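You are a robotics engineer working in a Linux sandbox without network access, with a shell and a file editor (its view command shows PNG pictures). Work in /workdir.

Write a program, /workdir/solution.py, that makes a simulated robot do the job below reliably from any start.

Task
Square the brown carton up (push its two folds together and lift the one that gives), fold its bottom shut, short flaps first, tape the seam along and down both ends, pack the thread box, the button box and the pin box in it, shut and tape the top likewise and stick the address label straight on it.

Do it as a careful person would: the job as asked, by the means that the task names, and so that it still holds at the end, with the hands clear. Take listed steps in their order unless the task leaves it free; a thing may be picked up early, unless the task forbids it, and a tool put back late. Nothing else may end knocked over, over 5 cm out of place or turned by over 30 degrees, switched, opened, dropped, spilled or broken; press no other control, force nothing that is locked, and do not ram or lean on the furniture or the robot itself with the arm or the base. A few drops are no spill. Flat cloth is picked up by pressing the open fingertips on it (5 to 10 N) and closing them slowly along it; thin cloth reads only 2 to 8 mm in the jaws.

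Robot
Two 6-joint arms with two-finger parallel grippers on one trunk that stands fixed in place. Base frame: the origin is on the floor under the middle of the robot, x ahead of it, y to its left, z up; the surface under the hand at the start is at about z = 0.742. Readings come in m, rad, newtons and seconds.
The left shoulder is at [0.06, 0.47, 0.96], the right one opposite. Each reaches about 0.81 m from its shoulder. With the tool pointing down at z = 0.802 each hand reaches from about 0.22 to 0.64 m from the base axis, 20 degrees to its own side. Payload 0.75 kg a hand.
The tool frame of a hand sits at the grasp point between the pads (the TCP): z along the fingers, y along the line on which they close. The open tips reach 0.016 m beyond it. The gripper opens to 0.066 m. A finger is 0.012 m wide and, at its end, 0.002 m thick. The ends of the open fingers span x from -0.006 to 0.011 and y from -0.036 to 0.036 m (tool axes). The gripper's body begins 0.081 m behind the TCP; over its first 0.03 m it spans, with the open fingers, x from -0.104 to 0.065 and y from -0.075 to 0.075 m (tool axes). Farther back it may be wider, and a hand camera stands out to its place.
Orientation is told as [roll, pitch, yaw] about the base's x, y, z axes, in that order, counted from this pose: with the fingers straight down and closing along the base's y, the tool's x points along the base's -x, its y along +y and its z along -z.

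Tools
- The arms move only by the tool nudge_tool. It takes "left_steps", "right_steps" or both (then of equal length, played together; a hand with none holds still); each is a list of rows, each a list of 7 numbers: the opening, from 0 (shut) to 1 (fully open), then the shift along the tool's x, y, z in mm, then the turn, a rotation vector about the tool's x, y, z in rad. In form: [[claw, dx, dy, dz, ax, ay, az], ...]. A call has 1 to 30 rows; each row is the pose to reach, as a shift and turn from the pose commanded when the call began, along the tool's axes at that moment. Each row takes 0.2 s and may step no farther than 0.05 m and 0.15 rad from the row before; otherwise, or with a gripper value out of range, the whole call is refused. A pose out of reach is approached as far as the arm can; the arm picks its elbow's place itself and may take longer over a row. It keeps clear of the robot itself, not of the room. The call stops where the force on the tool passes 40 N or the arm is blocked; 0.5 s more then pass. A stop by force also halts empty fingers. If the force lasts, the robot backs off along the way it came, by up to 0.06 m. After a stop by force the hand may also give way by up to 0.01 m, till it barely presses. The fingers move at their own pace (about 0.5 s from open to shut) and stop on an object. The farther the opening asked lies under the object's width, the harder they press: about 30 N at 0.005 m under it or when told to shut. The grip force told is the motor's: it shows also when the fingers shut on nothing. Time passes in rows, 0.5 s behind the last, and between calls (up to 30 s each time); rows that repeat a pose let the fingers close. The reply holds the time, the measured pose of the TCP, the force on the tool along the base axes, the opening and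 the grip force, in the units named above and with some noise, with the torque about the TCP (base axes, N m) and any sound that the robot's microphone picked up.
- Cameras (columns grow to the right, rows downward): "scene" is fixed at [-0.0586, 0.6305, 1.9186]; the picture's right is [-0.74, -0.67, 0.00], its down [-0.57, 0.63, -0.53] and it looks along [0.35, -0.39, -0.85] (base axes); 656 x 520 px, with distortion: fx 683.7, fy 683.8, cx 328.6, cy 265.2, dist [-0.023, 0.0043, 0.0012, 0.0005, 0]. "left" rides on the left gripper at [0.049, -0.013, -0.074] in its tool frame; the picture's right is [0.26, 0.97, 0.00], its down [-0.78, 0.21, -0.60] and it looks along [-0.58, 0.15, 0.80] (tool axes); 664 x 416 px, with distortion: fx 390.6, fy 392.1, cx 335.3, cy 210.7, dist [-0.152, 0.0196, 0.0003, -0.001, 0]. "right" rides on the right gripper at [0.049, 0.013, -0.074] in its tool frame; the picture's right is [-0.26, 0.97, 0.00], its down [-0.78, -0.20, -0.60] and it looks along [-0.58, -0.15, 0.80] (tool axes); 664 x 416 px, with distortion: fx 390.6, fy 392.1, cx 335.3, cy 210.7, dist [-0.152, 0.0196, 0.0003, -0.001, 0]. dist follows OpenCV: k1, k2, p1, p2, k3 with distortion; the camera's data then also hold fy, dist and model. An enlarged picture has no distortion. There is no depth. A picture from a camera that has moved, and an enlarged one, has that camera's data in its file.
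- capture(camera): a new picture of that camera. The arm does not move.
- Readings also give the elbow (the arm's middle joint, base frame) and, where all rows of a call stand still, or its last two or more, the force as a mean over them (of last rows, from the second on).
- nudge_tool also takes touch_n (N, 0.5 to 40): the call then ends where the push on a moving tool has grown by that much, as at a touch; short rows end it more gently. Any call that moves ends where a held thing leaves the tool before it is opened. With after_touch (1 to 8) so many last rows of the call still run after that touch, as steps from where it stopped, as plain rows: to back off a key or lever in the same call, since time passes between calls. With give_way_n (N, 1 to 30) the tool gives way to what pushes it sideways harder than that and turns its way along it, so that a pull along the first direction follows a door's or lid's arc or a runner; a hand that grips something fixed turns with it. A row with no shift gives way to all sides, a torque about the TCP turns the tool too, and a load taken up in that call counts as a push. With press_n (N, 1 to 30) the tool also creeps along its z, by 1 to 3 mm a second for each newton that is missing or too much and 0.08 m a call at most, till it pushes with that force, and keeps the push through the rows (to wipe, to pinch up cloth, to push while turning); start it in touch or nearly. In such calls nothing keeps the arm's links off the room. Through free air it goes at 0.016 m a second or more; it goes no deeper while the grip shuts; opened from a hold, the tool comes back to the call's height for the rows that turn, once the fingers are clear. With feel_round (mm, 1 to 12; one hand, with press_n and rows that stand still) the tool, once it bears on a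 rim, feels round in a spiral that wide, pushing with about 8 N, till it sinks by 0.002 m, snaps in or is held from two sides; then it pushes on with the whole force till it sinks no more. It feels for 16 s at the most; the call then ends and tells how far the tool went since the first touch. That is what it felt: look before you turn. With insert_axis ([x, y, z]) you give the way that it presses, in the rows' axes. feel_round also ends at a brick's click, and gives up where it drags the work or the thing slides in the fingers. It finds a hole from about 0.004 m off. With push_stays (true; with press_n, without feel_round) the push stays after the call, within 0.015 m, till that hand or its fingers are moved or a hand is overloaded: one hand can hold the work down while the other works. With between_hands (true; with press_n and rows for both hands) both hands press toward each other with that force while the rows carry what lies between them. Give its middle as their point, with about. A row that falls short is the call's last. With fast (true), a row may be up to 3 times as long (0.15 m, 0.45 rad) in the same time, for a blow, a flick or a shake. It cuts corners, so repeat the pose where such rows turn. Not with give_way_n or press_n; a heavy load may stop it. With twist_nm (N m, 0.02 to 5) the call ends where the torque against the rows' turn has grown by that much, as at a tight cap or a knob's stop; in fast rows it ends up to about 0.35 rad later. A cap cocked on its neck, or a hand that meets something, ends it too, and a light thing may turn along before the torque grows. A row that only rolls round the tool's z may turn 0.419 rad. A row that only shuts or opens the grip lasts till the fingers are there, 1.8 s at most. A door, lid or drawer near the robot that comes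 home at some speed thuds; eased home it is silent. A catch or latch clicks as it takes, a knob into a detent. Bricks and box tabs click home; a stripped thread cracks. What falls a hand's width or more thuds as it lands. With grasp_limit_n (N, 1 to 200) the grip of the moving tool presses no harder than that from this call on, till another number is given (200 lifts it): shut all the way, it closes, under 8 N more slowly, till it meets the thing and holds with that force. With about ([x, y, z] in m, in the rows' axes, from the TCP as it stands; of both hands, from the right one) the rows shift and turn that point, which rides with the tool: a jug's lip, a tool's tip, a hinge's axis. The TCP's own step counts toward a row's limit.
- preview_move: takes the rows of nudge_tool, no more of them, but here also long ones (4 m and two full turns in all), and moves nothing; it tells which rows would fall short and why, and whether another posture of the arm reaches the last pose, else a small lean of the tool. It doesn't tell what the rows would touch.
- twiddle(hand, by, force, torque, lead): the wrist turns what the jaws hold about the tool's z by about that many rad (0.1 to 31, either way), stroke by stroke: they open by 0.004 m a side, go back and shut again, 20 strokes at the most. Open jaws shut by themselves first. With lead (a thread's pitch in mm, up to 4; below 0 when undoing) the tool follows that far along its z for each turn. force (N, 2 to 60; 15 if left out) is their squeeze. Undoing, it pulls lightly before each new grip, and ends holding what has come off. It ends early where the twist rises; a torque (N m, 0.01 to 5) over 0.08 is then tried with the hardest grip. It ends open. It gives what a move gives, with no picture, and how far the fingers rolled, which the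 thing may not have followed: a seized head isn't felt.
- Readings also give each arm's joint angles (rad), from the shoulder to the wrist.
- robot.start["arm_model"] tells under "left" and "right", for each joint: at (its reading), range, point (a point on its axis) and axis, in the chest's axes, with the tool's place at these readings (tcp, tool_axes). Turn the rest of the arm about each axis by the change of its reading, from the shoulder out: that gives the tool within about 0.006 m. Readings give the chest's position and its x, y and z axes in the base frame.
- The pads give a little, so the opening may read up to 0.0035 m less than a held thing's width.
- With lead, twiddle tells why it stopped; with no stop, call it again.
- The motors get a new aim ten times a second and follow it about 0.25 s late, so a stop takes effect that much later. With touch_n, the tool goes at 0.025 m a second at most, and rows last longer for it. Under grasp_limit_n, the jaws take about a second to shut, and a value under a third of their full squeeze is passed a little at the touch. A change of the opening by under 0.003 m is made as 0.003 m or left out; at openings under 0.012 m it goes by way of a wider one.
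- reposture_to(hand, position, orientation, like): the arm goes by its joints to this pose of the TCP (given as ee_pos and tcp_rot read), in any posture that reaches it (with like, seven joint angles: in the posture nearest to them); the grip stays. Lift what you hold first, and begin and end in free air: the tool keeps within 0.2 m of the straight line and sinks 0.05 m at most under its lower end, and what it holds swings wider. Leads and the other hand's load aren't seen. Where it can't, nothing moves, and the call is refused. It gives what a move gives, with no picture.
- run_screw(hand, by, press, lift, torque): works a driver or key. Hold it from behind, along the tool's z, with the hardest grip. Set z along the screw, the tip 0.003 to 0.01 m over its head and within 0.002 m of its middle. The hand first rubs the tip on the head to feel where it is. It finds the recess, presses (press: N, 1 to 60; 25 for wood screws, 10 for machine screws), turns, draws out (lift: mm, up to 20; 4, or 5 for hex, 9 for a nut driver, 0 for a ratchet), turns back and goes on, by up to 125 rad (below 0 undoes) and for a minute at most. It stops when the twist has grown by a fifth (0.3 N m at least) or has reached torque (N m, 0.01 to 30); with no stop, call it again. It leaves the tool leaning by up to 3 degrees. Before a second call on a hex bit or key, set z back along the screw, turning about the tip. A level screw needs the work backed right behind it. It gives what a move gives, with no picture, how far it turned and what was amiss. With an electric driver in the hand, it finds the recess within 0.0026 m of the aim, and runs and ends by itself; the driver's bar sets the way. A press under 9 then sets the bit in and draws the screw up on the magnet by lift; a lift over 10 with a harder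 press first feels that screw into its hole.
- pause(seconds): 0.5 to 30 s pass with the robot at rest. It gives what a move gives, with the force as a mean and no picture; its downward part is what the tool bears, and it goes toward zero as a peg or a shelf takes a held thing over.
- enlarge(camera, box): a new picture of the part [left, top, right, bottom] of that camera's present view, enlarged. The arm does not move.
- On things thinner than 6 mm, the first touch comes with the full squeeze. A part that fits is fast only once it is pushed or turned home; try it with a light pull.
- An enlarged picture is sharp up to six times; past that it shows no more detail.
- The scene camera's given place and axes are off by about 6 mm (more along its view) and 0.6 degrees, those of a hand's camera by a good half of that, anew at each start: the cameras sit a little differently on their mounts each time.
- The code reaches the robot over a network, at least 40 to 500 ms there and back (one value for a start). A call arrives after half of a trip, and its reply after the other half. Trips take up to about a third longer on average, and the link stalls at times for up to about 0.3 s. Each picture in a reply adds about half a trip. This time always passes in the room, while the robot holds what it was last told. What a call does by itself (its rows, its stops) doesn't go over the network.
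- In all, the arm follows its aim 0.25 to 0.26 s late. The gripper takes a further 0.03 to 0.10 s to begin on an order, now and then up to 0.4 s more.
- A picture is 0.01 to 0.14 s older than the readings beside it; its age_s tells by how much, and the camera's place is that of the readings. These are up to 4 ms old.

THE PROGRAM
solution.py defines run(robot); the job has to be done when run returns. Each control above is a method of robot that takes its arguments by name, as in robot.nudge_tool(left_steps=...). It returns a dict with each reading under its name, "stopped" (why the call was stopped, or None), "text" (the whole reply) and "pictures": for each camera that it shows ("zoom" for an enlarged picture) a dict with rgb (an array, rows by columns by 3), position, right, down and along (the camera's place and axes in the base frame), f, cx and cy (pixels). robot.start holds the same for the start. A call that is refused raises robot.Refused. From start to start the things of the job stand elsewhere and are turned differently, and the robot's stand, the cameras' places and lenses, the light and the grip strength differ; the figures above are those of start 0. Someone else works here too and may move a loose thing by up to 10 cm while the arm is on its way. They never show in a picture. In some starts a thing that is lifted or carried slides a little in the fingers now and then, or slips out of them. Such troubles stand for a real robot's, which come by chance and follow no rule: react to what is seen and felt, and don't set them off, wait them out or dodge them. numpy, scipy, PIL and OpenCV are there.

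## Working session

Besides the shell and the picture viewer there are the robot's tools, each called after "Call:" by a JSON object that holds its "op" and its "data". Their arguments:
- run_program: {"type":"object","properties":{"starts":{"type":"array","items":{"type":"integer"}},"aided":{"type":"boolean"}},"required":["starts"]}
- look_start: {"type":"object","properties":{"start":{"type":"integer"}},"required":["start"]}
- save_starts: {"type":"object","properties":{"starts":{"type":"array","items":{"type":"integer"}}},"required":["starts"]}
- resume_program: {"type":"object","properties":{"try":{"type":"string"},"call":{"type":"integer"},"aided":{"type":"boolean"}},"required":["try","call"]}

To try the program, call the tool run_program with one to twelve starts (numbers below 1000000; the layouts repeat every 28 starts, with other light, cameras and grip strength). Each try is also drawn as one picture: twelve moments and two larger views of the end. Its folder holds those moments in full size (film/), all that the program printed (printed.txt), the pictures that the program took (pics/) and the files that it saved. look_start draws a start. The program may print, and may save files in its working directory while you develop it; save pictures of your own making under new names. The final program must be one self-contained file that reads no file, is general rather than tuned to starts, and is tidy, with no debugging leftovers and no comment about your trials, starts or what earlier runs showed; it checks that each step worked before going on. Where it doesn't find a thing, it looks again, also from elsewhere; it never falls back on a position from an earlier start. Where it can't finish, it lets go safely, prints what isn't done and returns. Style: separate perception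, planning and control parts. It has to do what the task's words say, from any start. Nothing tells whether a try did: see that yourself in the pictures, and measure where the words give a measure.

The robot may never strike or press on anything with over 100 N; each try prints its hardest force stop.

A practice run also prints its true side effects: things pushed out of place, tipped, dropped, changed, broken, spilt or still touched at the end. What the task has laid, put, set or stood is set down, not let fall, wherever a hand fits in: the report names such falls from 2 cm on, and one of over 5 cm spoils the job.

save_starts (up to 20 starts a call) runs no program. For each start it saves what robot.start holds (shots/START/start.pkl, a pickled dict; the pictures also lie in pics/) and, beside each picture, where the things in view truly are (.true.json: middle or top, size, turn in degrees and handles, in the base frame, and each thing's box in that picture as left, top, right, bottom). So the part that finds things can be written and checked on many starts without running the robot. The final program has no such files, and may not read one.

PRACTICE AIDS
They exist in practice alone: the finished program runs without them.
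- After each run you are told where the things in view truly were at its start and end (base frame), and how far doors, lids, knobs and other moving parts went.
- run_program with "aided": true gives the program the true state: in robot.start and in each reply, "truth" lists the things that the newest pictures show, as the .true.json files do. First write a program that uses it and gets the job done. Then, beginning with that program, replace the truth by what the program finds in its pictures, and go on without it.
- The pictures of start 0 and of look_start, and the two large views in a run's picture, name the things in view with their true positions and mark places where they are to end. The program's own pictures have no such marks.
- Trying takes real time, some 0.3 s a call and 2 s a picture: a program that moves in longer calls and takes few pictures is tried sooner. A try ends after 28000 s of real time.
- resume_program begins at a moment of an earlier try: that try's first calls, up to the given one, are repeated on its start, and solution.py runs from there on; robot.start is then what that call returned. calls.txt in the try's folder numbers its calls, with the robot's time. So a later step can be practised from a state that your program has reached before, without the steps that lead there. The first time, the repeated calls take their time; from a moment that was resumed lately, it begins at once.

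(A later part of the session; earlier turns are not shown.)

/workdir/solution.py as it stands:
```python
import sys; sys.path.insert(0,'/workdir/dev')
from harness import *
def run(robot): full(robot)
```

```bash
cd /workdir; cat src/56_paths2.py
```

```text
# ---- turning the standing carton ----

def turning_paths(carton, target):
    """Ways in which the left hand can turn the open carton by its near flap and draw it along."""
    for lean, roll in itertools.product((0, 12, 24, 36), (-90, 90)):
        path = []
        for share in np.linspace(0, 1, 9):
            stage = glide(carton, target, min(1.3 * share, 1))
            top = carton.top + share ** 2 * (target.top - carton.top)
            hinge = top - (LENGTH + CARD) / 2 * stage.u - SHORT_FLAP_DROP * Z
            R = aimed(heading(stage.u), share ** 2 * lean, roll)
            path.append(Goal(hinge + 0.029 * blend(Z, -stage.u, share ** 2 * lean), R, 0.7, ZERO))
        yield [path[0].by(0.075 * Z)] + path


# ---- folding flaps: the flap's angle, the fingertip's radius, tilt, opening and force ----

SHORT_FOLD = ((-12, 0.088, 22, 0.7, 0), (-16, 0.055, 22, 0.7, 0), (0, 0.053, 22, 0.7, 0),
              (20, 0.053, 22, 0.7, 3), (45, 0.052, 22, 0.7, 4), (70, 0.05, 22, 0.5, 4),
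              (90, 0.046, 22, 0.2, 4), (115, 0.042, 20, 0, 5), (135, 0.04, 15, 0, 5),
              (160, 0.036, 12, 0, 6))
SHORT_RETURN = ((135, 0.04, 15, 0, 3), (110, 0.04, 20, 0, 0), (80, 0.04, 22, 0, 0),
                (45, 0.06, 22, 0, 0), (20, 0.11, 22, 0, 0))
LONG_FOLD = ((-10, 0.095, 30, 0.7, 0), (-16, 0.052, 30, 0.7, 0), (0, 0.05, 30, 0.7, 0),
             (25, 0.05, 30, 0.7, 4), (45, 0.05, 35, 0.5, 5), (70, 0.048, 38, 0.3, 5),
             (92, 0.045, 38, 0.1, 6))
LONG_RETURN = ((70, 0.048, 38, 0.1, 2), (40, 0.05, 35, 0.1, 0), (10, 0.08, 35, 0.1, 0))


def on_flap(side, hinge, inward, lean, angle, radius, tilt, grip, force):
    """The fingers astride a flap, with the pad of the outer one on it."""
    R = turn(inward, lean) @ aimed(heading(inward), tilt, -90 if side == LEFT else 90)
    pad = vec(0.003, -JAW / 2 * grip * np.sign(R[:, 1] @ inward), TIP)
    normal = blend(inward, -Z, angle)
    point = hinge + radius * blend(Z, inward, angle) - 0.002 * normal
    R = within_reach(side, point, R, pad)
    return Goal(point - R @ pad, R, grip, force * normal)


def folding_paths(carton, short, stages, obstacles):
    """Paths on which both hands fold a pair of flaps together, and their strain."""
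    paths = {}
    for side, sign in zip(SIDES, (1, -1)):
        if short:
            inward = sign * carton.u
            hinge = (carton.top - (LENGTH + CARD) / 2 * inward - SHORT_FLAP_DROP * Z
                     + 0.02 * blend(carton.u, carton.v, carton.corner_angle))
            leans = (0, -11, 11) if side == LEFT else (-11, 0, -22)
        else:
            inward = -sign * carton.v
            hinge = carton.top - (WIDTH + CARD) / 2 * inward
            leans = (-22, -11, -33, 0) if side == LEFT else (0, 11, -11)
        paths[side] = easiest(side, ([on_flap(side, hinge, inward, lean, *stage) for stage in stages]
                                     for lean in leans), obstacles)[0]
    return paths, strain(paths, obstacles)


# ---- taping: the roller's place along and above the seam, the handle's rise, the force ----

GUN_GRASP, GUN_GRASP_TILT, GUN_HANG = vec(-0.089, -0.025, -0.007), 24, 48
GUN_BALLS = np.c_[[ROLLER, vec(0.095, -0.033, 0), vec(0.054, -0.038, 0), ZERO, vec(-0.076, -0.023, 0),
                   vec(-0.166, -0.025, 0)], (0.03, 0.03, 0.035, 0.062, 0.03, 0.022)]
HANGING_GUN = KINDS[GUN].model.at(ZERO).carried((GUN_GRASP, aimed(0, GUN_HANG, 180)), HOME)
TAPE_NEAR = ((0.155, 0.03, 72, 0, 0), (0.135, -0.04, 78, 0, 0), (0.124, -0.04, 78, 0, 0))
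TAPE_UP = ((0.116, -0.04, 78, 0, 0), (0.109, -0.04, 78, -7, 0), (0.109, -0.002, 78, -7, 0))
TAPE_OVER = ((0.111, 0.008, 78, -4, 0), (0.111, 0.023, 77, -1, 0))
TAPE_IN = ((0.088, 0.021, 77, -1, 0),)
TAPE_ON = ((0.085, 0.014, 77, -1, -12), (0.035, 0.014, 77, -1, -12))
TAPE_ALONG = ((-0.03, 0.014, 65, -1, -12), (-0.09, 0.014, 45, -1, -10), (-0.092, 0.015, 30, 0, -4))
TAPE_OFF = ((-0.106, 0.013, 29, 0, -6), (-0.116, 0.008, 28, 0, -3), (-0.118, -0.009, 28, 0, 0))
TAPE_PRESS = ((-0.113, -0.011, 28, 5, -1),)
TAPE_TAIL = 0.04
TAPE_AWAY = ((-0.13, -0.02, 50, 0, 0), (-0.13, 0.04, 58, 0, 0), (-0.1, 0.065, 62, 0, 0))


def cargo_of(held, balls):
    return np.c_[held.p + balls[:, :3] @ held.R.T, balls[:, 3]]


def gun_grasps(gun):
    for tilt in (GUN_GRASP_TILT, GUN_GRASP_TILT + 5):
        goal = Goal(gun.point(GUN_GRASP), gun.R @ aimed(0, tilt, 180), 0.6, ZERO)
        yield [goal.by(0.07 * Z), goal]


def taping_path(carton, held, stages):
    """Goals for the hand that holds the gun, which lies as held in its frame."""
    path = []
    for along, above, rise, inward, down in stages:
        ahead = -blend(-carton.u, Z, rise)
        R = np.column_stack([ahead, np.cross(ahead, carton.v), -carton.v]) @ held.R.T
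        roller = carton.top + along * carton.u + above * Z
        path.append(Goal(roller - R @ held.point(ROLLER), R, 0.0, inward * carton.u + down * Z))
    return path


def seam_holds(carton):
    """Paths on which the left hand's open fingers come down on both long flaps."""
    for tilt in (45, 52, 38):
        goal = tips_at(carton.top - 0.04 * carton.u + 0.003 * Z, aimed(heading(carton.u), tilt), 1.0, ZERO)
        yield [goal.by(0.06 * Z), goal]


def side_holds(carton):
    """Paths on which the left hand's shut tips come down on the carton beside the tape."""
    point = carton.top + 0.055 * carton.v + 0.003 * Z
    for swing in (0, 15, 30):
        R = within_reach(LEFT, point + 0.05 * Z, aimed(heading(-carton.v) + swing, 40, -90))
        goal = tips_at(point, R, 0.0, ZERO)
        yield [goal.by(0.05 * Z), goal]


# ---- turning the carton over between two edges ----

DIAGONAL = np.degrees(np.arctan2(WIDTH, LENGTH))
EDGE_GRIPS = {LEFT: (58, 45, -15), RIGHT: (45, 45, 0)}


def at_edge(side, middle, axis_heading, angle, squeeze=0.0, out=0.0):
    """Open jaws round an upright edge of the carton, turned by angle about its diagonal."""
    axis = bearing(axis_heading)
    inward = axis if side == LEFT else -axis
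    first, last, swing = EDGE_GRIPS[side]
    level = np.cos(np.radians(angle))
    tilt = 90 - (90 - (first if level > 0 else last)) * level
    R = turn(Z, swing) @ turn(axis, angle) @ aimed(heading(inward), tilt, 180)
    return tips_at(middle - (0.0935 + out) * inward, R, 1.0, squeeze * inward)


def turning_over(carton, target):
    """The middle between the hands, the heading of the diagonal and the angle, step by step."""
    start, end = carton.centre - 0.011 * Z, target.centre + 0.011 * Z
    first, last = heading(carton.u) - DIAGONAL, heading(target.u) + DIAGONAL
    stages = [(start + height * Z, first, 0) for height in (0, 0.03, 0.06)]
    for share in np.linspace(0, 1, 19)[1:]:
        middle = start + share * (end - start)
        middle[2] = np.interp(share, (0, 0.15, 0.5, 0.75, 1), (
            start[2] + 0.06, MAT_Z + 0.185, MAT_Z + 0.185, MAT_Z + 0.165, end[2] + 0.07))
        stages.append((middle, first + share * (last - first), 180 * share))
    return stages + [(end + height * Z, last, 180) for height in (0.035, 0)]


def edge_paths(stages, squeeze=0.0, out=0.0):
    return {side: [at_edge(side, *stage, squeeze, out) for stage in stages] for side in SIDES}


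# ---- packing: the end that a box goes to, the hand's tilt at the table and in the carton, and
# the least height of the hand there ----

PACKING = {"thread box": (1, -6, 16, 0.818), "button box": (-1, -18, 16, 0.818),
           "pin box": (0, -12, 20, 0.807)}
FLOOR_Z = MAT_Z + 2 * CARD


def in_carton(carton, height, pitch, toward):
    """The left hand in the open carton, swung so that its tips are toward one end (-1 to 1)."""
    R = turn(Z, heading(carton.v)) @ turn(X, -25 * toward) @ aimed(0, pitch)
    p = carton.centre + 0.034 * carton.v + 0.05 * toward * carton.u
    return Goal(vec(p[0], p[1], height), R, 0.9, ZERO)


def packing_path(carton, held, name):
    """The left hand's way down into the carton until the box nears the floor, and out again."""
    toward, _, pitch, lowest = PACKING[name]
    down = in_carton(carton, 0, pitch, toward)
    height = max(lowest, FLOOR_Z - held.carried(HOME, down[:2]).corners(0)[:, 2].min())
    way_in = ((1.01, pitch + 15, 0), (0.93, pitch, 0), (0.87, pitch - 5, 0),
              (max(0.845, height + 0.015), pitch - 3, 0.3 * toward),
              (height + 0.008, pitch, toward), (height, pitch, toward))
    way_out = ((height + 0.025, pitch, 0.8 * toward), (0.88, pitch, 0.3 * toward),
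               (0.95, pitch + 10, 0), (1.0, pitch + 15, 0))
    return [[in_carton(carton, *stage)._replace(grip=None) for stage in way]
            for way in (way_in, way_out)]


# ---- the label: the fingertips' place along and above it, and the fingers' slope ----

LABEL_ASIDE, LABEL_PINCH = 0.032, vec(0.015 - LABEL_LENGTH / 2, 0, 0)
LABEL_LAYING = ((-0.02, 0.09, 35), (-0.018, 0.052, 35), (-0.026, 0.03, 30), (-0.031, 0.012, 25),
                (-0.033, 0.006, 22))
LABEL_LEAVING = ((-0.033, 0.01, 22), (-0.072, 0.01, 22), (-0.085, 0.05, 30))
LABEL_BALLS = np.array([(0.015, 0, 0, 0.04)])


def pinched_label(roll):
    """The label in the frame of a hand that has pinched its end."""
    return Thing(LABEL_SHAPE, -LABEL_PINCH, LEVEL).carried(tips_at(ZERO, aimed(0, 90, roll))[:2], HOME)


def label_grasps(feeder):
    """Paths on which the fingers close on the label's free end and peel it off the feeder."""
    ahead, point = feeder.R[:, 0], feeder.point(LABEL_PINCH)
    for tilt in (45, 40, 34, 28):
        goal = tips_at(point, aimed(heading(ahead), tilt, -90), 1.0, ZERO)
        yield [goal.by(0.05 * Z), goal, goal.by(0.002 * Z, grip=0.3)] + [
            goal.by(up * Z + on * ahead, grip=0.0)
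            for up, on in ((0.006, 0), (0.02, 0), (0.05, 0.012), (0.08, 0.03), (0.13, 0.04))]


def label_path(carton, held, stages, grip=0.0):
    """Goals for the hand that holds the label, which lies as held in its frame."""
    path = []
    for along, above, rise in stages:
        R = carton.R @ turn(Y, rise) @ held.R.T
        point = carton.top + carton.R @ vec(along, LABEL_ASIDE, above + 0.002)
        path.append(Goal(point - R @ held.point(LABEL_PINCH), R, grip, ZERO))
    return path


def wiping_paths(carton):
    """Paths on which the left hand's shut tips come down on the middle of the label."""
    point = carton.top + carton.R @ vec(-0.005, LABEL_ASIDE + 0.002, 0.002)
    for swing in (0, -12, 12):
        R = within_reach(LEFT, point + 0.05 * Z + 0.04 * carton.u,
                         aimed(heading(-carton.v) + swing, 40, -90))
        goal = tips_at(point, R, 0.0, ZERO)
        yield [goal.by(0.05 * Z), goal]


# ---- the places to work at ----

def standing_cost(carton, fixed, mat):
    """How near a standing carton is to other things and to the edges of the mat and table."""
    points, radii = footprint(carton)
    beyond = np.maximum(np.abs(points - mat.p).max(0)[:2] - vec(0.145, 0.19), 0)
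    return (np.maximum(1 - fixed.gap(points, radii) / 0.025, 0) ** 2 + 2 * beyond.sum()
            + (beyond[0] / 0.045) ** 3)


def gun_stretch(carton, held):
    """0 if the arm stays well bent all along the seam, 1 if it gets too straight to feel force."""
    path = taping_path(carton, held, TAPE_NEAR + TAPE_OVER + TAPE_OFF + TAPE_PRESS)
    span = max(norm(goal.p - HAND_LENGTH * goal.R[:, 2] - SHOULDER[RIGHT]) for goal in path)
    return max((span - 0.55) / 0.038, 0) ** 2


def closing_costs(carton, fixed):
    """The strains of shutting and taping the carton, one by one."""
    yield gun_stretch(carton, HANGING_GUN)
    stages = TAPE_NEAR[:2] + TAPE_OVER[1:] + TAPE_ALONG + TAPE_PRESS + TAPE_AWAY[:2]
    yield strain({RIGHT: taping_path(carton, HANGING_GUN, stages)}, fixed,
                 cargo_of(HANGING_GUN, GUN_BALLS))
    yield easiest(LEFT, seam_holds(carton), fixed)[1]
    yield easiest(LEFT, side_holds(carton), fixed)[1]
    yield folding_paths(carton, True, SHORT_FOLD[::3], fixed)[1]
    yield folding_paths(carton, False, LONG_FOLD[::3], fixed)[1]


def cheapest(trials, first_cost, further_costs):
    """The trial with the least sum of costs, and that sum; hopeless ones are dropped early."""
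    best, least = None, np.inf
    for total, trial in sorted(((first_cost(trial), trial) for trial in trials), key=lambda e: e[0]):
        costs = further_costs(trial)
        while total < least:
            cost = next(costs, None)
            if cost is None:
                best, least = trial, total
            else:
                total += cost
    return best, least


def plan_standing_place(fixed, mat, wish, yaws, lower_shut, further_costs):
    """The easiest place for the standing carton near a wished-for x, y and yaw."""
    trials = [standing_carton((x, y), yaw, lower_shut=lower_shut) for x in np.arange(0.38, 0.53, 0.015)
              for y in wish[1] + np.arange(-0.045, 0.12, 0.015) for yaw in yaws]
    return cheapest(trials, lambda trial: standing_cost(trial, fixed, mat) + 0.01 * abs(
        heading(trial.u) - wish[2]) + norm(trial.centre[:2] - wish[:2]), further_costs)


def bottom_costs(carton, fixed):
    yield strain(edge_paths(turning_over(carton, carton)[:3:2], out=0.02), fixed)
    yield from closing_costs(carton, fixed)


def top_costs(carton, fixed):
    yield strain({RIGHT: label_path(carton, pinched_label(-90), LABEL_LAYING[::4] + LABEL_LEAVING)}, fixed)
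    yield from closing_costs(carton, fixed)


def packing_costs(carton, fixed):
    yield strain({LEFT: [in_carton(carton, *stage) for stage in (
        (1.01, 31, 0), (0.93, 16, 0), (0.818, 16, 1), (0.818, 16, -1))]}, fixed)


def plan_closing_place(fixed, fixed_without_gun, mat, top):
    costs = top_costs if top else bottom_costs
    return plan_standing_place(fixed, mat, CLOSING_PLACE, range(-42, -12, 3), top,
                               lambda trial: costs(trial, fixed_without_gun))[0]


def plan_packing_place(fixed, mat, carton):
    """Where to set the carton down when it is turned over."""
    def costs(trial):
        yield from packing_costs(trial, fixed)
        yield strain(edge_paths(turning_over(carton, trial)[::2]), fixed)

    return plan_standing_place(fixed, mat, PACKING_PLACE, range(-120, -89, 5), True, costs)[0]
```

```bash
cd /workdir; cat src/84_close.py src/86_pack.py
```

```text
def fold_flaps(place, short):
    """Folds a pair of the upper flaps farther than they are to stay, as they spring back."""
    arms, carton = place.arms, place.things[CARTON]
    fold, back = (SHORT_FOLD, SHORT_RETURN) if short else (LONG_FOLD, LONG_RETURN)
    paths, cost = folding_paths(carton, short, fold + back, place.fixed())
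    print("fold", cost)
    place.take_places({side: path[0] for side, path in paths.items()})
    if carton_has_moved(place):
        return
    arms.settle(*SIDES)
    arms.move({side: path[1:len(fold)] for side, path in paths.items()}, step=0.01)
    arms.wait(15)
    arms.move({side: path[len(fold):] for side, path in paths.items()}, step=0.02)
    pair = SHORT_FLAPS if short else LONG_FLAPS
    joints = carton.joints.copy()
    joints[list(pair)] = 85 if short else 52
    place.things[CARTON] = carton.at(joints=joints)
    inspect(place, loose=pair)


def note_gun(hand, gun):
    hand.hold(gun, GUN_BALLS)
    hand.load, hand.load_centre = GUN_MASS, hand.held.p
    hand.tool_point, hand.upright = hand.held.point(ROLLER), hand.held.R[:, 2]


def measure_gun(place, views):
    """Finds how the gun lies in the right hand; tells whether it is there at all."""
    hand = place.arms[RIGHT]
    if abs(hand.opening - HANDLE_WIDTH) > 0.006:
        return False
    expected = hand.held.carried(HOME, hand.pose)
    gun, fit = fit_held_gun(expected, hand.pose, views, list(place.things.values()))
    print("gun", round(float(fit), 2), (expected.R.T @ (gun.point(ROLLER) - expected.point(ROLLER)) * 1000).round(), np.degrees(rotvec(expected.R.T @ gun.R)).round())
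    if fit > 0.3:
        note_gun(hand, gun)
    return fit > 0.3


def take_gun(place):
    """Grips the gun by its handle; lifted, it swings down until it bears on the palm."""
    arms, hand = place.arms, place.arms[RIGHT]
    above, goal = easiest(RIGHT, gun_grasps(place.things[GUN]),
                          Obstacles(place.blocks(("table", "mat", GUN))))[0]
    place.take_places({RIGHT: above})
    if has_moved(place, GUN, [place.view(RIGHT), place.close_view(goal.p, 0.22)], 0.002):
        return
    arms.move({RIGHT: goal.by(0.025 * Z)})
    arms.settle(RIGHT)
    arms.move({RIGHT: goal}, step=0.01)
    arms.grip(RIGHT, 0.0, hold=4, grasp_limit_n=200)
    if abs(hand.opening - HANDLE_WIDTH) > 0.006:
        raise Trouble("the fingers missed the handle of the gun")
    gun = place.things.pop(GUN)
    if place.gun_home is None:
        place.gun_grasp, place.gun_home = goal, gun
    hand.load, hand.load_centre = GUN_MASS, vec(0.05, 0, 0.03)
    arms.shift(RIGHT, 0.15 * Z, step=0.005)
    note_gun(hand, HANGING_GUN.carried(HOME, hand.pose))


def put_gun(place):
    """Lays the gun down where it was taken from; it swings back as its roller meets the table."""
    arms, hand, goal = place.arms, place.arms[RIGHT], place.gun_grasp._replace(grip=0.0)
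    place.travel(RIGHT, goal.by(0.15 * Z))
    hand.tool_point = None
    arms.move({RIGHT: goal.by(0.11 * Z)}, step=0.01)
    arms.move({RIGHT: goal}, step=0.005)
    hand.let_go()
    arms.grip(RIGHT, 0.6)
    arms.shift(RIGHT, 0.08 * Z)
    place.things[GUN], place.gun_home = place.gun_home, None
    locate(place, GUN, [place.view(RIGHT), place.close_view(goal.p, 0.22)])


def bear_down(place, path, force):
    """Brings the left hand down along a path to the top of the carton, and keeps it pressed."""
    arms, goal = place.arms, path[-1]
    arms.settle(LEFT)
    arms.move({LEFT: [goal.by(0.025 * Z), goal.by(push=-5 * Z), goal.by(push=-force * Z)]}, step=0.01)
    print("bear", (arms[LEFT].pose[0] - goal.p).round(4))
    if abs(arms[LEFT].pose[0][2] - goal.p[2]) > 0.008:
        raise Trouble("the left hand did not come to rest on the shut flaps")


def lift_off(place, side, height=0.06):
    aim = place.arms[side].aim
    place.arms.move({side: [aim.by(push=ZERO), aim.by(height * Z, push=ZERO)]})


def roll(place, stages, hold=0):
    """Takes the gun through stages of the taping; gives the sounds that it made."""
    arms, heard = place.arms, len(place.arms.sounds)
    arms.move({RIGHT: taping_path(place.things[CARTON], arms[RIGHT].held, stages)},
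              step=0.006, spin=0.05, hold=hold, restarts=1)
    return arms.sounds[heard:]


def roller_place(place):
    """Where the roller is along and above the seam."""
    carton = place.things[CARTON]
    along, _, above = (place.arms[RIGHT].point() - carton.top) @ carton.R
    return along, above


def start_strip(place):
    """Rolls tape up the far end and on to the long flaps, which the left hand holds shut."""
    arms, hand, carton = place.arms, place.arms[RIGHT], place.things[CARTON]
    hold = easiest(LEFT, seam_holds(carton), place.fixed())[0]
    place.take_places({LEFT: hold[0], RIGHT: taping_path(carton, hand.held, TAPE_NEAR)[0]})
    if carton_has_moved(place):
        return False
    bear_down(place, hold, 16)
    place.things[CARTON] = place.things[CARTON].with_joints(UPPER, 90, 90, 90, 90)
    if not measure_gun(place, [place.view(LEFT), place.close_view(hand.point() + 0.07 * Z, 0.2)]):
        raise Trouble("the gun is not in the hand as it should be")
    roll(place, TAPE_NEAR[1:])
    arms.settle(RIGHT, tolerance=0.003)
    roll(place, TAPE_UP, hold=2)
    for stages in (TAPE_OVER, TAPE_IN):
        roll(place, stages)
        arms.settle(RIGHT, tolerance=0.004)
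    roll(place, TAPE_ON)
    return True


def run_strip(place):
    lift_off(place, LEFT)
    hold = easiest(LEFT, side_holds(place.things[CARTON]), place.fixed())[0]
    place.travel(LEFT, hold[0])
    bear_down(place, hold, 16)
    roll(place, TAPE_ALONG)


def end_strip(place):
    """Rolls the tape down the near end, and tilts the gun until its teeth cut it.

    Pressed on that end, the gun turns in the fingers and prises them open: the wider they are,
    the lower the roller is.
    """
    arms, hand = place.arms, place.arms[RIGHT]
    roll(place, TAPE_OFF)
    arms.settle(RIGHT, tolerance=0.004)
    opening = hand.opening
    roll(place, TAPE_PRESS)
    along, _, rise, inward, down = TAPE_PRESS[0]
    sunk = np.interp(hand.opening - opening, (0, 0.0011, 0.0035), (0.004, 0.016, 0.03))
    above = min(sunk - TAPE_TAIL, -0.012)
    print("prised", hand.opening - opening, above)
    roll(place, [(along, above, rise, inward, down)])
    cut = any("snap" in roll(place, [(along, above, rise, inward, 0)]) for rise in (44, 52, 60, 68))
    roll(place, TAPE_AWAY[:2])
    lift_off(place, LEFT)
    place.rest(LEFT, around(place.things[CARTON].top, 0.15))
    roll(place, TAPE_AWAY[2:])
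    print("cut", cut)


def tape_is_on(place):
    """Looks at the seam and both ends of the carton."""
    carton = place.things[CARTON]
    views = [place.look(side, carton.top + sign * 0.09 * carton.u, 0.06, -sign * carton.u - 1.2 * Z, 0.22)
             for side, sign in zip(SIDES, (-1, 1))]
    for side in SIDES:
        place.rest(side, around(carton.top, 0.15))
    views.insert(0, place.close_view(carton.centre, 0.2))
    if not track(place, views):
        views += inspect(place)
    marks = tape_marks(place.things[CARTON], views)
    print("tape", marks.round(2))
    return not (marks < 0.08).any()
def turn_over(place):
    """Squeezes the carton between two opposite upright edges and turns it about that diagonal."""
    arms, carton = place.arms, place.things[CARTON]
    target = plan_packing_place(place.fixed(boxes=True), place.things["mat"], carton)
    stages = turning_over(carton, target)
    place.take_places({side: at_edge(side, *stages[0], out=0.045) for side in SIDES})
    if carton_has_moved(place):
        return
    arms.move(edge_paths(stages[:1], out=0.012))
    arms.settle(*SIDES)
    arms.move(edge_paths(stages[:1]), step=0.004)
    arms.move(edge_paths(stages[:1], 9), hold=2)
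    arms.move(edge_paths(stages, 9), step=0.012, spin=0.07, restarts=2)
    arms.move(edge_paths(stages[-1:]), step=0.01)
    arms.move(edge_paths(stages[-1:], out=0.05), step=0.01)
    place.things[CARTON] = target
    inspect(place, guesses=[carton])


def pack(place, name):
    """Takes a box by one end, lowers it into the carton until it nears the floor and lets go."""
    arms, hand = place.arms, place.arms[LEFT]
    if hand.held is None:
        place.rest(RIGHT, around(place.things[CARTON].top, 0.15))
        take_box(place, name, BOX_SIZES[name][0] / 2 - 0.018, range(PACKING[name][1], 22, 4))
        arms.shift(LEFT, 0.04 * Z, step=0.015)
    way_in, way_out = packing_path(place.things[CARTON], hand.held, name)
    place.travel(LEFT, way_in[0])
    if carton_has_moved(place):
        return
    arms.settle(LEFT)
    arms.move({LEFT: way_in[1:3]}, step=0.02)
    arms.move({LEFT: way_in[3:]}, step=0.008, spin=0.06)
    arms.grip(LEFT, min(1.0, (hand.opening + 0.012) / JAW))
    hand.let_go()
    arms.move({LEFT: way_out}, step=0.02)


def is_packed(place, name):
    """Looks into the carton for a box that is neither on the table nor in the hand."""
    if name in place.things or place.arms[LEFT].held is not None:
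        return False
    for side, direction in ((LEFT, -Z), (RIGHT, 0.3 * X - Z), (LEFT, 0.4 * Y - Z)):
        view = place.look(side, place.things[CARTON].centre, 0.08, direction, 0.28)
        share = share_in_carton(place.things[CARTON], name, [view])
        print("in carton", name, share)
        if share > 0.15:
            return True
    place.tumbled.add(name)
    locate(place, name, scan(place))
    return False


def draw_along(place, target):
    """Pinches the near short flap of the open carton and draws the carton to the target."""
    arms, carton = place.arms, place.things[CARTON]
    above, *path = easiest(LEFT, turning_paths(carton, target), place.fixed())[0]
    place.rest(RIGHT, around(target.top, 0.15))
    place.travel(LEFT, above)
    if carton_has_moved(place):
        return
    arms.settle(LEFT)
    arms.move({LEFT: path[0]}, step=0.015)
    arms.grip(LEFT, 0.0, hold=4, grasp_limit_n=200)
    arms.move({LEFT: [goal.by(0.004 * Z, grip=0.0) for goal in path] + [path[-1].by(grip=0.0)]},
              step=0.012, spin=0.06)
    arms.grip(LEFT, 0.6)
    arms.shift(LEFT, -0.08 * path[-1].R[:, 2])
    place.things[CARTON] = glide(carton, target, 1)
    inspect(place)


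def take_label(place):
    """Pinches the label's free end and peels it off the feeder."""
    arms, hand = place.arms, place.arms[RIGHT]
    above, goal, *path = easiest(RIGHT, label_grasps(place.things[FEEDER]),
                                 place.fixed(without=FEEDER))[0]
    place.take_places({RIGHT: above})
    if has_moved(place, FEEDER, [place.view(RIGHT), place.close_view(goal.p, 0.14)], 0.002):
        return
    arms.settle(RIGHT)
    arms.move({RIGHT: goal}, step=0.01)
    arms.settle(RIGHT)
    arms.move({RIGHT: path[0]}, hold=2, grasp_limit_n=200)
    arms.move({RIGHT: path[1]}, hold=4)
    arms.move({RIGHT: path[2:]}, step=0.005)
    hand.hold(pinched_label(-90).carried(HOME, hand.pose), LABEL_BALLS)
    feeder = place.things[FEEDER]
    place.things[FEEDER] = Thing(BARE_FEEDER_SHAPE, feeder.p, feeder.R)


def lay_label(place):
    """Lays the label on the carton; the left hand holds it while the right lets go, and wipes."""
    arms, hand, carton = place.arms, place.arms[RIGHT], place.things[CARTON]
    place.take_places({RIGHT: label_path(carton, hand.held, LABEL_LAYING)[0]})
    expected = hand.held.carried(HOME, hand.pose)
    views = [place.look(LEFT, expected.p, 0.06, vec(0.1, -0.6, -1), 0.22), place.close_view(expected.p, 0.12)]
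    label, fit = fit_held_label(expected, hand.pose, views, list(place.things.values()))
    print("label", fit, (expected.R.T @ (label.p - expected.p)).round(4), np.degrees(rotvec(expected.R.T @ label.R)).round(1))
    if fit < 0.4:
        raise Trouble("the label is not in the hand")
    hand.hold(label, LABEL_BALLS)
    if carton_has_moved(place):
        return
    carton, held = place.things[CARTON], hand.held
    path = label_path(carton, held, LABEL_LAYING)
    arms.move({RIGHT: path[0]}, step=0.01)
    arms.settle(RIGHT)
    arms.move({RIGHT: path[1:]}, step=0.006, spin=0.06)
    hand.let_go()
    wipe = easiest(LEFT, wiping_paths(carton), place.fixed())[0]
    place.travel(LEFT, wipe[0], room=0.012)
    bear_down(place, wipe, 12)
    leave = label_path(carton, held, LABEL_LEAVING, 0.15)
    arms.move({RIGHT: leave[0]}, step=0.004, hold=3)
    arms.move({RIGHT: leave[1]}, step=0.004)
    arms.move({LEFT: wipe[1].by(-0.035 * carton.u, push=-8 * Z)}, step=0.005)
    arms.move({RIGHT: leave[2]}, step=0.01)
    arms.move({LEFT: wipe[1].by(0.047 * carton.u, push=-8 * Z)}, step=0.005)
    lift_off(place, LEFT)


def label_is_on(place):
    """Looks whether the label lies flat and straight on the top of the carton."""
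    carton = place.things[CARTON]
    label = Thing(LABEL_SHAPE, carton.top + carton.R @ vec(0, LABEL_ASIDE, 0.0025), carton.R)
    place.rest(RIGHT, around(carton.top, 0.15))
    views = [place.look(LEFT, label.p, 0.07, -Z, 0.22)]
    place.rest(LEFT, around(carton.top, 0.15))
    label, fit = best_fit([label], views + [place.close_view(label.p, 0.14)], [carton])
    print("label on", fit, carton.R.T @ (label.p - carton.top), heading(label.R[:, 0]) - heading(carton.u))
    return fit > 0.5 and norm(label.R[:, 0] - carton.u) < np.radians(8)
```

```bash
cd /workdir; cat dev/harness.py dev/layouts.py dev/L dev/build.py dev/mv.py; nproc; free -g
```

```text
"""dev wrapper: logs, stores every shot with truth, checkpoints. solution.py: from harness import *; def run(robot): play(robot,[steps],ckpt)"""
import sys,os,io,pickle,time,traceback; sys.path.insert(0,'/workdir/dev')
import build; sol=build.load()
from sol import *
np.set_printoptions(precision=4,suppress=True,linewidth=220)
LOG=None; G=dict(n=0,truth={},t0=time.time(),place=None)
def log(*a):
    global LOG
    LOG=LOG or open('log.txt','a',buffering=1); print(f"[{G['n']}]",*a,file=LOG)
sol.print=log
def shapes():
    d={k:v for k,v in vars(sol).items() if isinstance(v,Shape)}; d.update(BOX_SHAPES); return d
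def dump(o,f):
    ids={id(v):k for k,v in shapes().items()}
    class P(pickle.Pickler):
        def persistent_id(s,x): return 'robot' if isinstance(x,Proxy) else ids.get(id(x)) if isinstance(x,Shape) else None
    P(f).dump(o)
def undump(f,robot=None):
    class U(pickle.Unpickler):
        def persistent_load(s,k): return robot if k=='robot' else shapes()[k]
    return U(f).load()
class Proxy:
    def __init__(s,r): s.r=r; s.start=r.start; s.Refused=r.Refused; G['truth']={t['name']:t for t in r.start.get('truth',[])}
    def __getattr__(s,name):
        if name.startswith('__'): raise AttributeError(name)
        def f(**k):
            try: r=getattr(s.r,name)(**k)
            except s.Refused as e: log('REFUSED',name,str(e)[:150]); raise
            G['n']+=1; G['last']=r
            if r.get('pictures'): G['seen']={t['name']:t for t in r.get('truth',[])}; G['truth'].update(G['seen'])
            if r.get('stopped') or 'out of reach' in r.get('text',''): log('!!',r.get('stopped') or [l for l in r['text'].split('\n') if 'out of reach' in l][0][:170])
            if r.get('heard'): log('heard',r['heard'])
            return r
        return f
_shoot=Workplace.shoot
def shoot(s,camera,box=None):
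    sh=_shoot(s,camera,box); pic=dict(sh.picture); pic['rgb']=cv2.imencode('.png',pic['rgb'])[1]
    with open('shots.pkl','ab') as f: dump(dict(n=G['n'],shot=sh._replace(picture=pic),truth=G.get('seen',{}),things=dict(s.things),hands={h:s.arms[h].pose for h in SIDES}),f)
    return sh
Workplace.shoot=shoot
def load_shots(run):
    out=[]; f=open(f'/workdir/runs/{run}/shots.pkl','rb')
    while True:
        try: d=undump(f)
        except EOFError: return out
        out.append(d)
def decoded(d): return d['shot']._replace(picture=dict(d['shot'].picture,rgb=cv2.imdecode(d['shot'].picture['rgb'],1)))
def save(place,name):
    with open(name+'.pkl','wb') as f: dump((G['n'],G['truth'],place),f)
    log('CKPT',name,f"t={G.get('last',{}).get('time_s',0):.0f} real={time.time()-G['t0']:.0f}")
def restore(path,robot=None):
    G['n'],G['truth'],place=undump(open(f'/workdir/runs/{path}.pkl','rb'),robot); return place
def show(place,tag='',*hs):
    o=tag
    for h in hs or SIDES:
        H=place.arms[h]; p,R=H.pose; o+=f" |{h[0]} {(p*1000).round().astype(int)} e{np.round((p-H.aim.p)*1000).astype(int)} r{np.round(np.degrees(rotvec(R@H.aim.R.T))).astype(int)} F{H.force.round().astype(int)} g{H.opening*1000:.0f}"
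    log(o)
def play(robot,steps,ckpt=None):
    r=Proxy(robot); place=restore(ckpt,r) if ckpt else Workplace(r); G['place']=place
    if ckpt:
        was=[place.arms[h].read[0] for h in SIDES]; place.arms._note(robot.start)
        if max(norm(place.arms[h].read[0]-w) for h,w in zip(SIDES,was))>.012: log('REPLAY DIVERGED'); return
    for i,s in enumerate(steps):
        try: s(place)
        except Trouble as e: log('TROUBLE',s.__name__,e,[f'{f.name}:{f.lineno}' for f in traceback.extract_tb(e.__traceback__)][1:]); save(place,'trouble'); return
        except Exception: log(traceback.format_exc()[-1200:]); return
        save(place,G.get('names',{}).get(i,s.__name__))
def truth_things():
    import layouts; return layouts.from_truth(G['truth'])
def joints(tag=''):
    T=G.get('seen',{}); c=T.get('brown carton')
    log('   true',tag,' '.join(f"{''.join(w[0] if w!='back' else 'K' for w in n.split()[2:])}={t['now']:.0f}" for n,t in sorted(T.items()) if 'now' in t and 'carton' in n and abs(t['now'])>.9 and 'back wall' not in n),(c['centre'],c['yaw'],c['tilt']) if c else '')
def errors(place):
    T=G['truth']; o=''
    for k,n,off,da in ((CARTON,'brown carton',ZERO,0),(GUN,'blue tape gun',vec(.037,.0075,0),0),(FEEDER,'address label',ZERO,90),*((b,b,ZERO,0) for b in BOX_SIZES)):
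        if k in place.things and n in T:
            t=place.things[k]; o+=f" {k.split()[0]} {((t.p-vec(*T[n]['centre'])-turn(Z,T[n]['yaw'])@off)*1000).round().astype(int)[:2]}{wrap(heading(t.R[:,0])-T[n]['yaw']-da,KINDS[k].period):.0f}"
    log('   errors',o)

def true_carton():
    T=G['truth']; W=[vec(*T[k]['centre']) for k in ('brown carton','brown carton back wall') if k in T]; return (np.mean(W,0).round(3),T['brown carton']['yaw'])
_track=sol.track
def track(*a,**k):
    r=_track(*a,**k); joints(str(true_carton())); return r
sol.track=track
def named(name,f): g=lambda p:f(p); g.__name__=name; return g

def true_gun():
    t=G.get('seen',{}).get('blue tape gun'); return t
_roll=sol.roll
def roll(place,stages,hold=0):
    r=_roll(place,stages,hold); spy(place,stages[-1]); return r
sol.roll=roll
def spy(place,tag):
    c=place.things[CARTON]; H=place.arms[RIGHT]; o=''
    if G.get('spy'):
        place.shoot_closely(H.point(),.1); g=H.held.carried(HOME,H.pose); T=G['seen']
        if 'blue tape gun' in T: t=gun_truth(T['blue tape gun'],g.R); o=f"true {(c.R.T@(t.point(ROLLER)-c.top)*1000).round()} rot {np.degrees(rotvec(g.R.T@t.R)).round(1)} {T.get('brown carton',{}).get('centre')}"
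    log('  roll',tag,'at',(c.R.T@(H.point()-c.top)*1000).round(),o,'F',(c.R.T@H.force).round(),'g',round(H.opening*1000,1),'q2',H.q[2].round(2))
_settle=Arms.settle
def settle(s,*sides,**k):
    n=G['n']; e0=[(s[h].point()-s[h].point(s[h].aim[:2]))*1000 for h in sides]; _settle(s,*sides,**k)
    if G.get('spy'): log('  settle',G['n']-n,[(a.round(),((s[h].point()-s[h].point(s[h].aim[:2]))*1000).round()) for a,h in zip(e0,sides)])
Arms.settle=settle
def gun_truth(t,R):
    c=vec(*t['centre']); h=vec(*t['handles'][0])-c
    def f(x):
        Q=rot(x)@R; g=Q[:,0]
        return np.r_[(Q@[-.094,-.0175,0]-h)/.001,(Q[2,2]-np.cos(np.radians(t['tilt'])))/.01,g@turn(Z,t['yaw'])[:,1]/.01,x/.5]
    Q=rot(least_squares(f,np.zeros(3)).x)@R; return Thing(GUN_SHAPE,c+Q@vec(.037,.0075,0),Q)
_send=Arms._send
def send(s,rows,options):
    before={h:s[h].read_q.copy() for h in rows}
    _send(s,rows,options)
    with open('moves.pkl','ab') as f:
        for h,row in rows.items():
            H=s[h]; qs=[nearest_form(posture(h,c.p,c.R),H.read_q) for c in row[-3:]]
            pickle.dump(dict(n=G['n'],side=h,sent=qs,read=H.read_q,before=before[h],rub=H.rubbing,load=H.load,centre=H.load_centre,push=H.aim.push,bias=H.bias,step=H.in_step,opt=bool(options),off=H.offsets,aim=H.aimed_q),f)
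Arms._send=send

ALL=[named(f'{i}',s) for i,(s,_) in enumerate(STEPS)]
def full(robot,ckpt=None,upto=99): play(robot,ALL[int(ckpt.split('/')[1])+1 if ckpt else 0:upto],ckpt)
import sys; sys.path.insert(0,'/workdir/dev')
from vis import *
M=pickle.load(open('/workdir/dev/mats.pkl','rb'))
def from_truth(T):
    o={}
    if 'brown carton' in T: t=T['brown carton']; o[CARTON]=lying_carton(*t['centre'][:2],t['yaw'])
    for k in BOX_SIZES:
        if k in T: o[k]=Thing(BOX_SHAPES[k],vec(*T[k]['centre']),turn(Z,T[k]['yaw']))
    if 'address label' in T: t=T['address label']; o[FEEDER]=Thing(FEEDER_SHAPE,vec(*t['centre'][:2],LABEL_Z),turn(Z,t['yaw']+90))
    if 'blue tape gun' in T: t=T['blue tape gun']; R=turn(Z,t['yaw']); o[GUN]=Thing(GUN_SHAPE,vec(*t['centre'])+R@vec(.037,.0075,0),R)
    return o
def layout(n):
    T={}
    for c in ('left','right','scene'): T.update({t['name']:t for t in json.load(open(f'/workdir/shots/{n}/pics/000_{c}.true.json'))['things']})
    o=from_truth(T); mat=Thing(MAT_SHAPE,M[n][0],LEVEL)
    if GUN not in o:
        r=pickle.load(open(f'/workdir/shots/{n}/start.pkl','rb')); v=View(r['pictures']['scene'],rballs(r)); g,a=find(KINDS[GUN],[v],(.4,.8,-.5,-.1),list(o.values()))
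        o[GUN]=g if a>.3 and abs(heading(g.R[:,0])-90)<30 else Thing(GUN_SHAPE,o[FEEDER].p*vec(1,1,0)+vec(.21,-.03,GUN_Z),turn(Z,90))
    return o,mat,Thing(POSTER_SHAPE,*M[n][1:])
def fixed_blocks(o,poster): return [STAND,poster_block(poster)]+o[GUN].blocks()+o[FEEDER].blocks()
#!/bin/bash
# prints log(s) of the last N run folders
for d in $(ls -d /workdir/runs/*/ | sort -V | tail -${1:-1}); do echo "== $(basename $d)"; grep -v "${2:-^$}" $d/log.txt | cut -c1-260 | tail -${3:-60}; done
"""concatenates src/*.py; 'load()' execs them with true file names"""
import glob,types,sys
def files(): return sorted(glob.glob('/workdir/src/*.py'))
def text(): return '\n\n\n'.join(open(f).read().strip('\n') for f in files())+'\n'
def load(name='sol'):
    m=types.ModuleType(name); sys.modules[name]=m
    for f in files(): exec(compile(open(f).read(),f,'exec'),m.__dict__)
    return m
if __name__=='__main__': open('/workdir/solution.py','w').write(text())
import pickle,sys,numpy as np
np.set_printoptions(precision=2,suppress=True,linewidth=200)
f=open(f'/workdir/runs/{sys.argv[1]}/moves.pkl','rb')
while True:
    try: d=pickle.load(f)
    except EOFError: break
    if d['side']==sys.argv[2] and int(sys.argv[3])<=d['n']<=int(sys.argv[4]): print(d['n'],'before',d['before'],'sent',d['sent'][-1],'read',d['read'],d['step'])
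2
               total        used        free      shared  buff/cache   available
Mem:               3           0           3           0           0           3
Swap:              0           0           0
```

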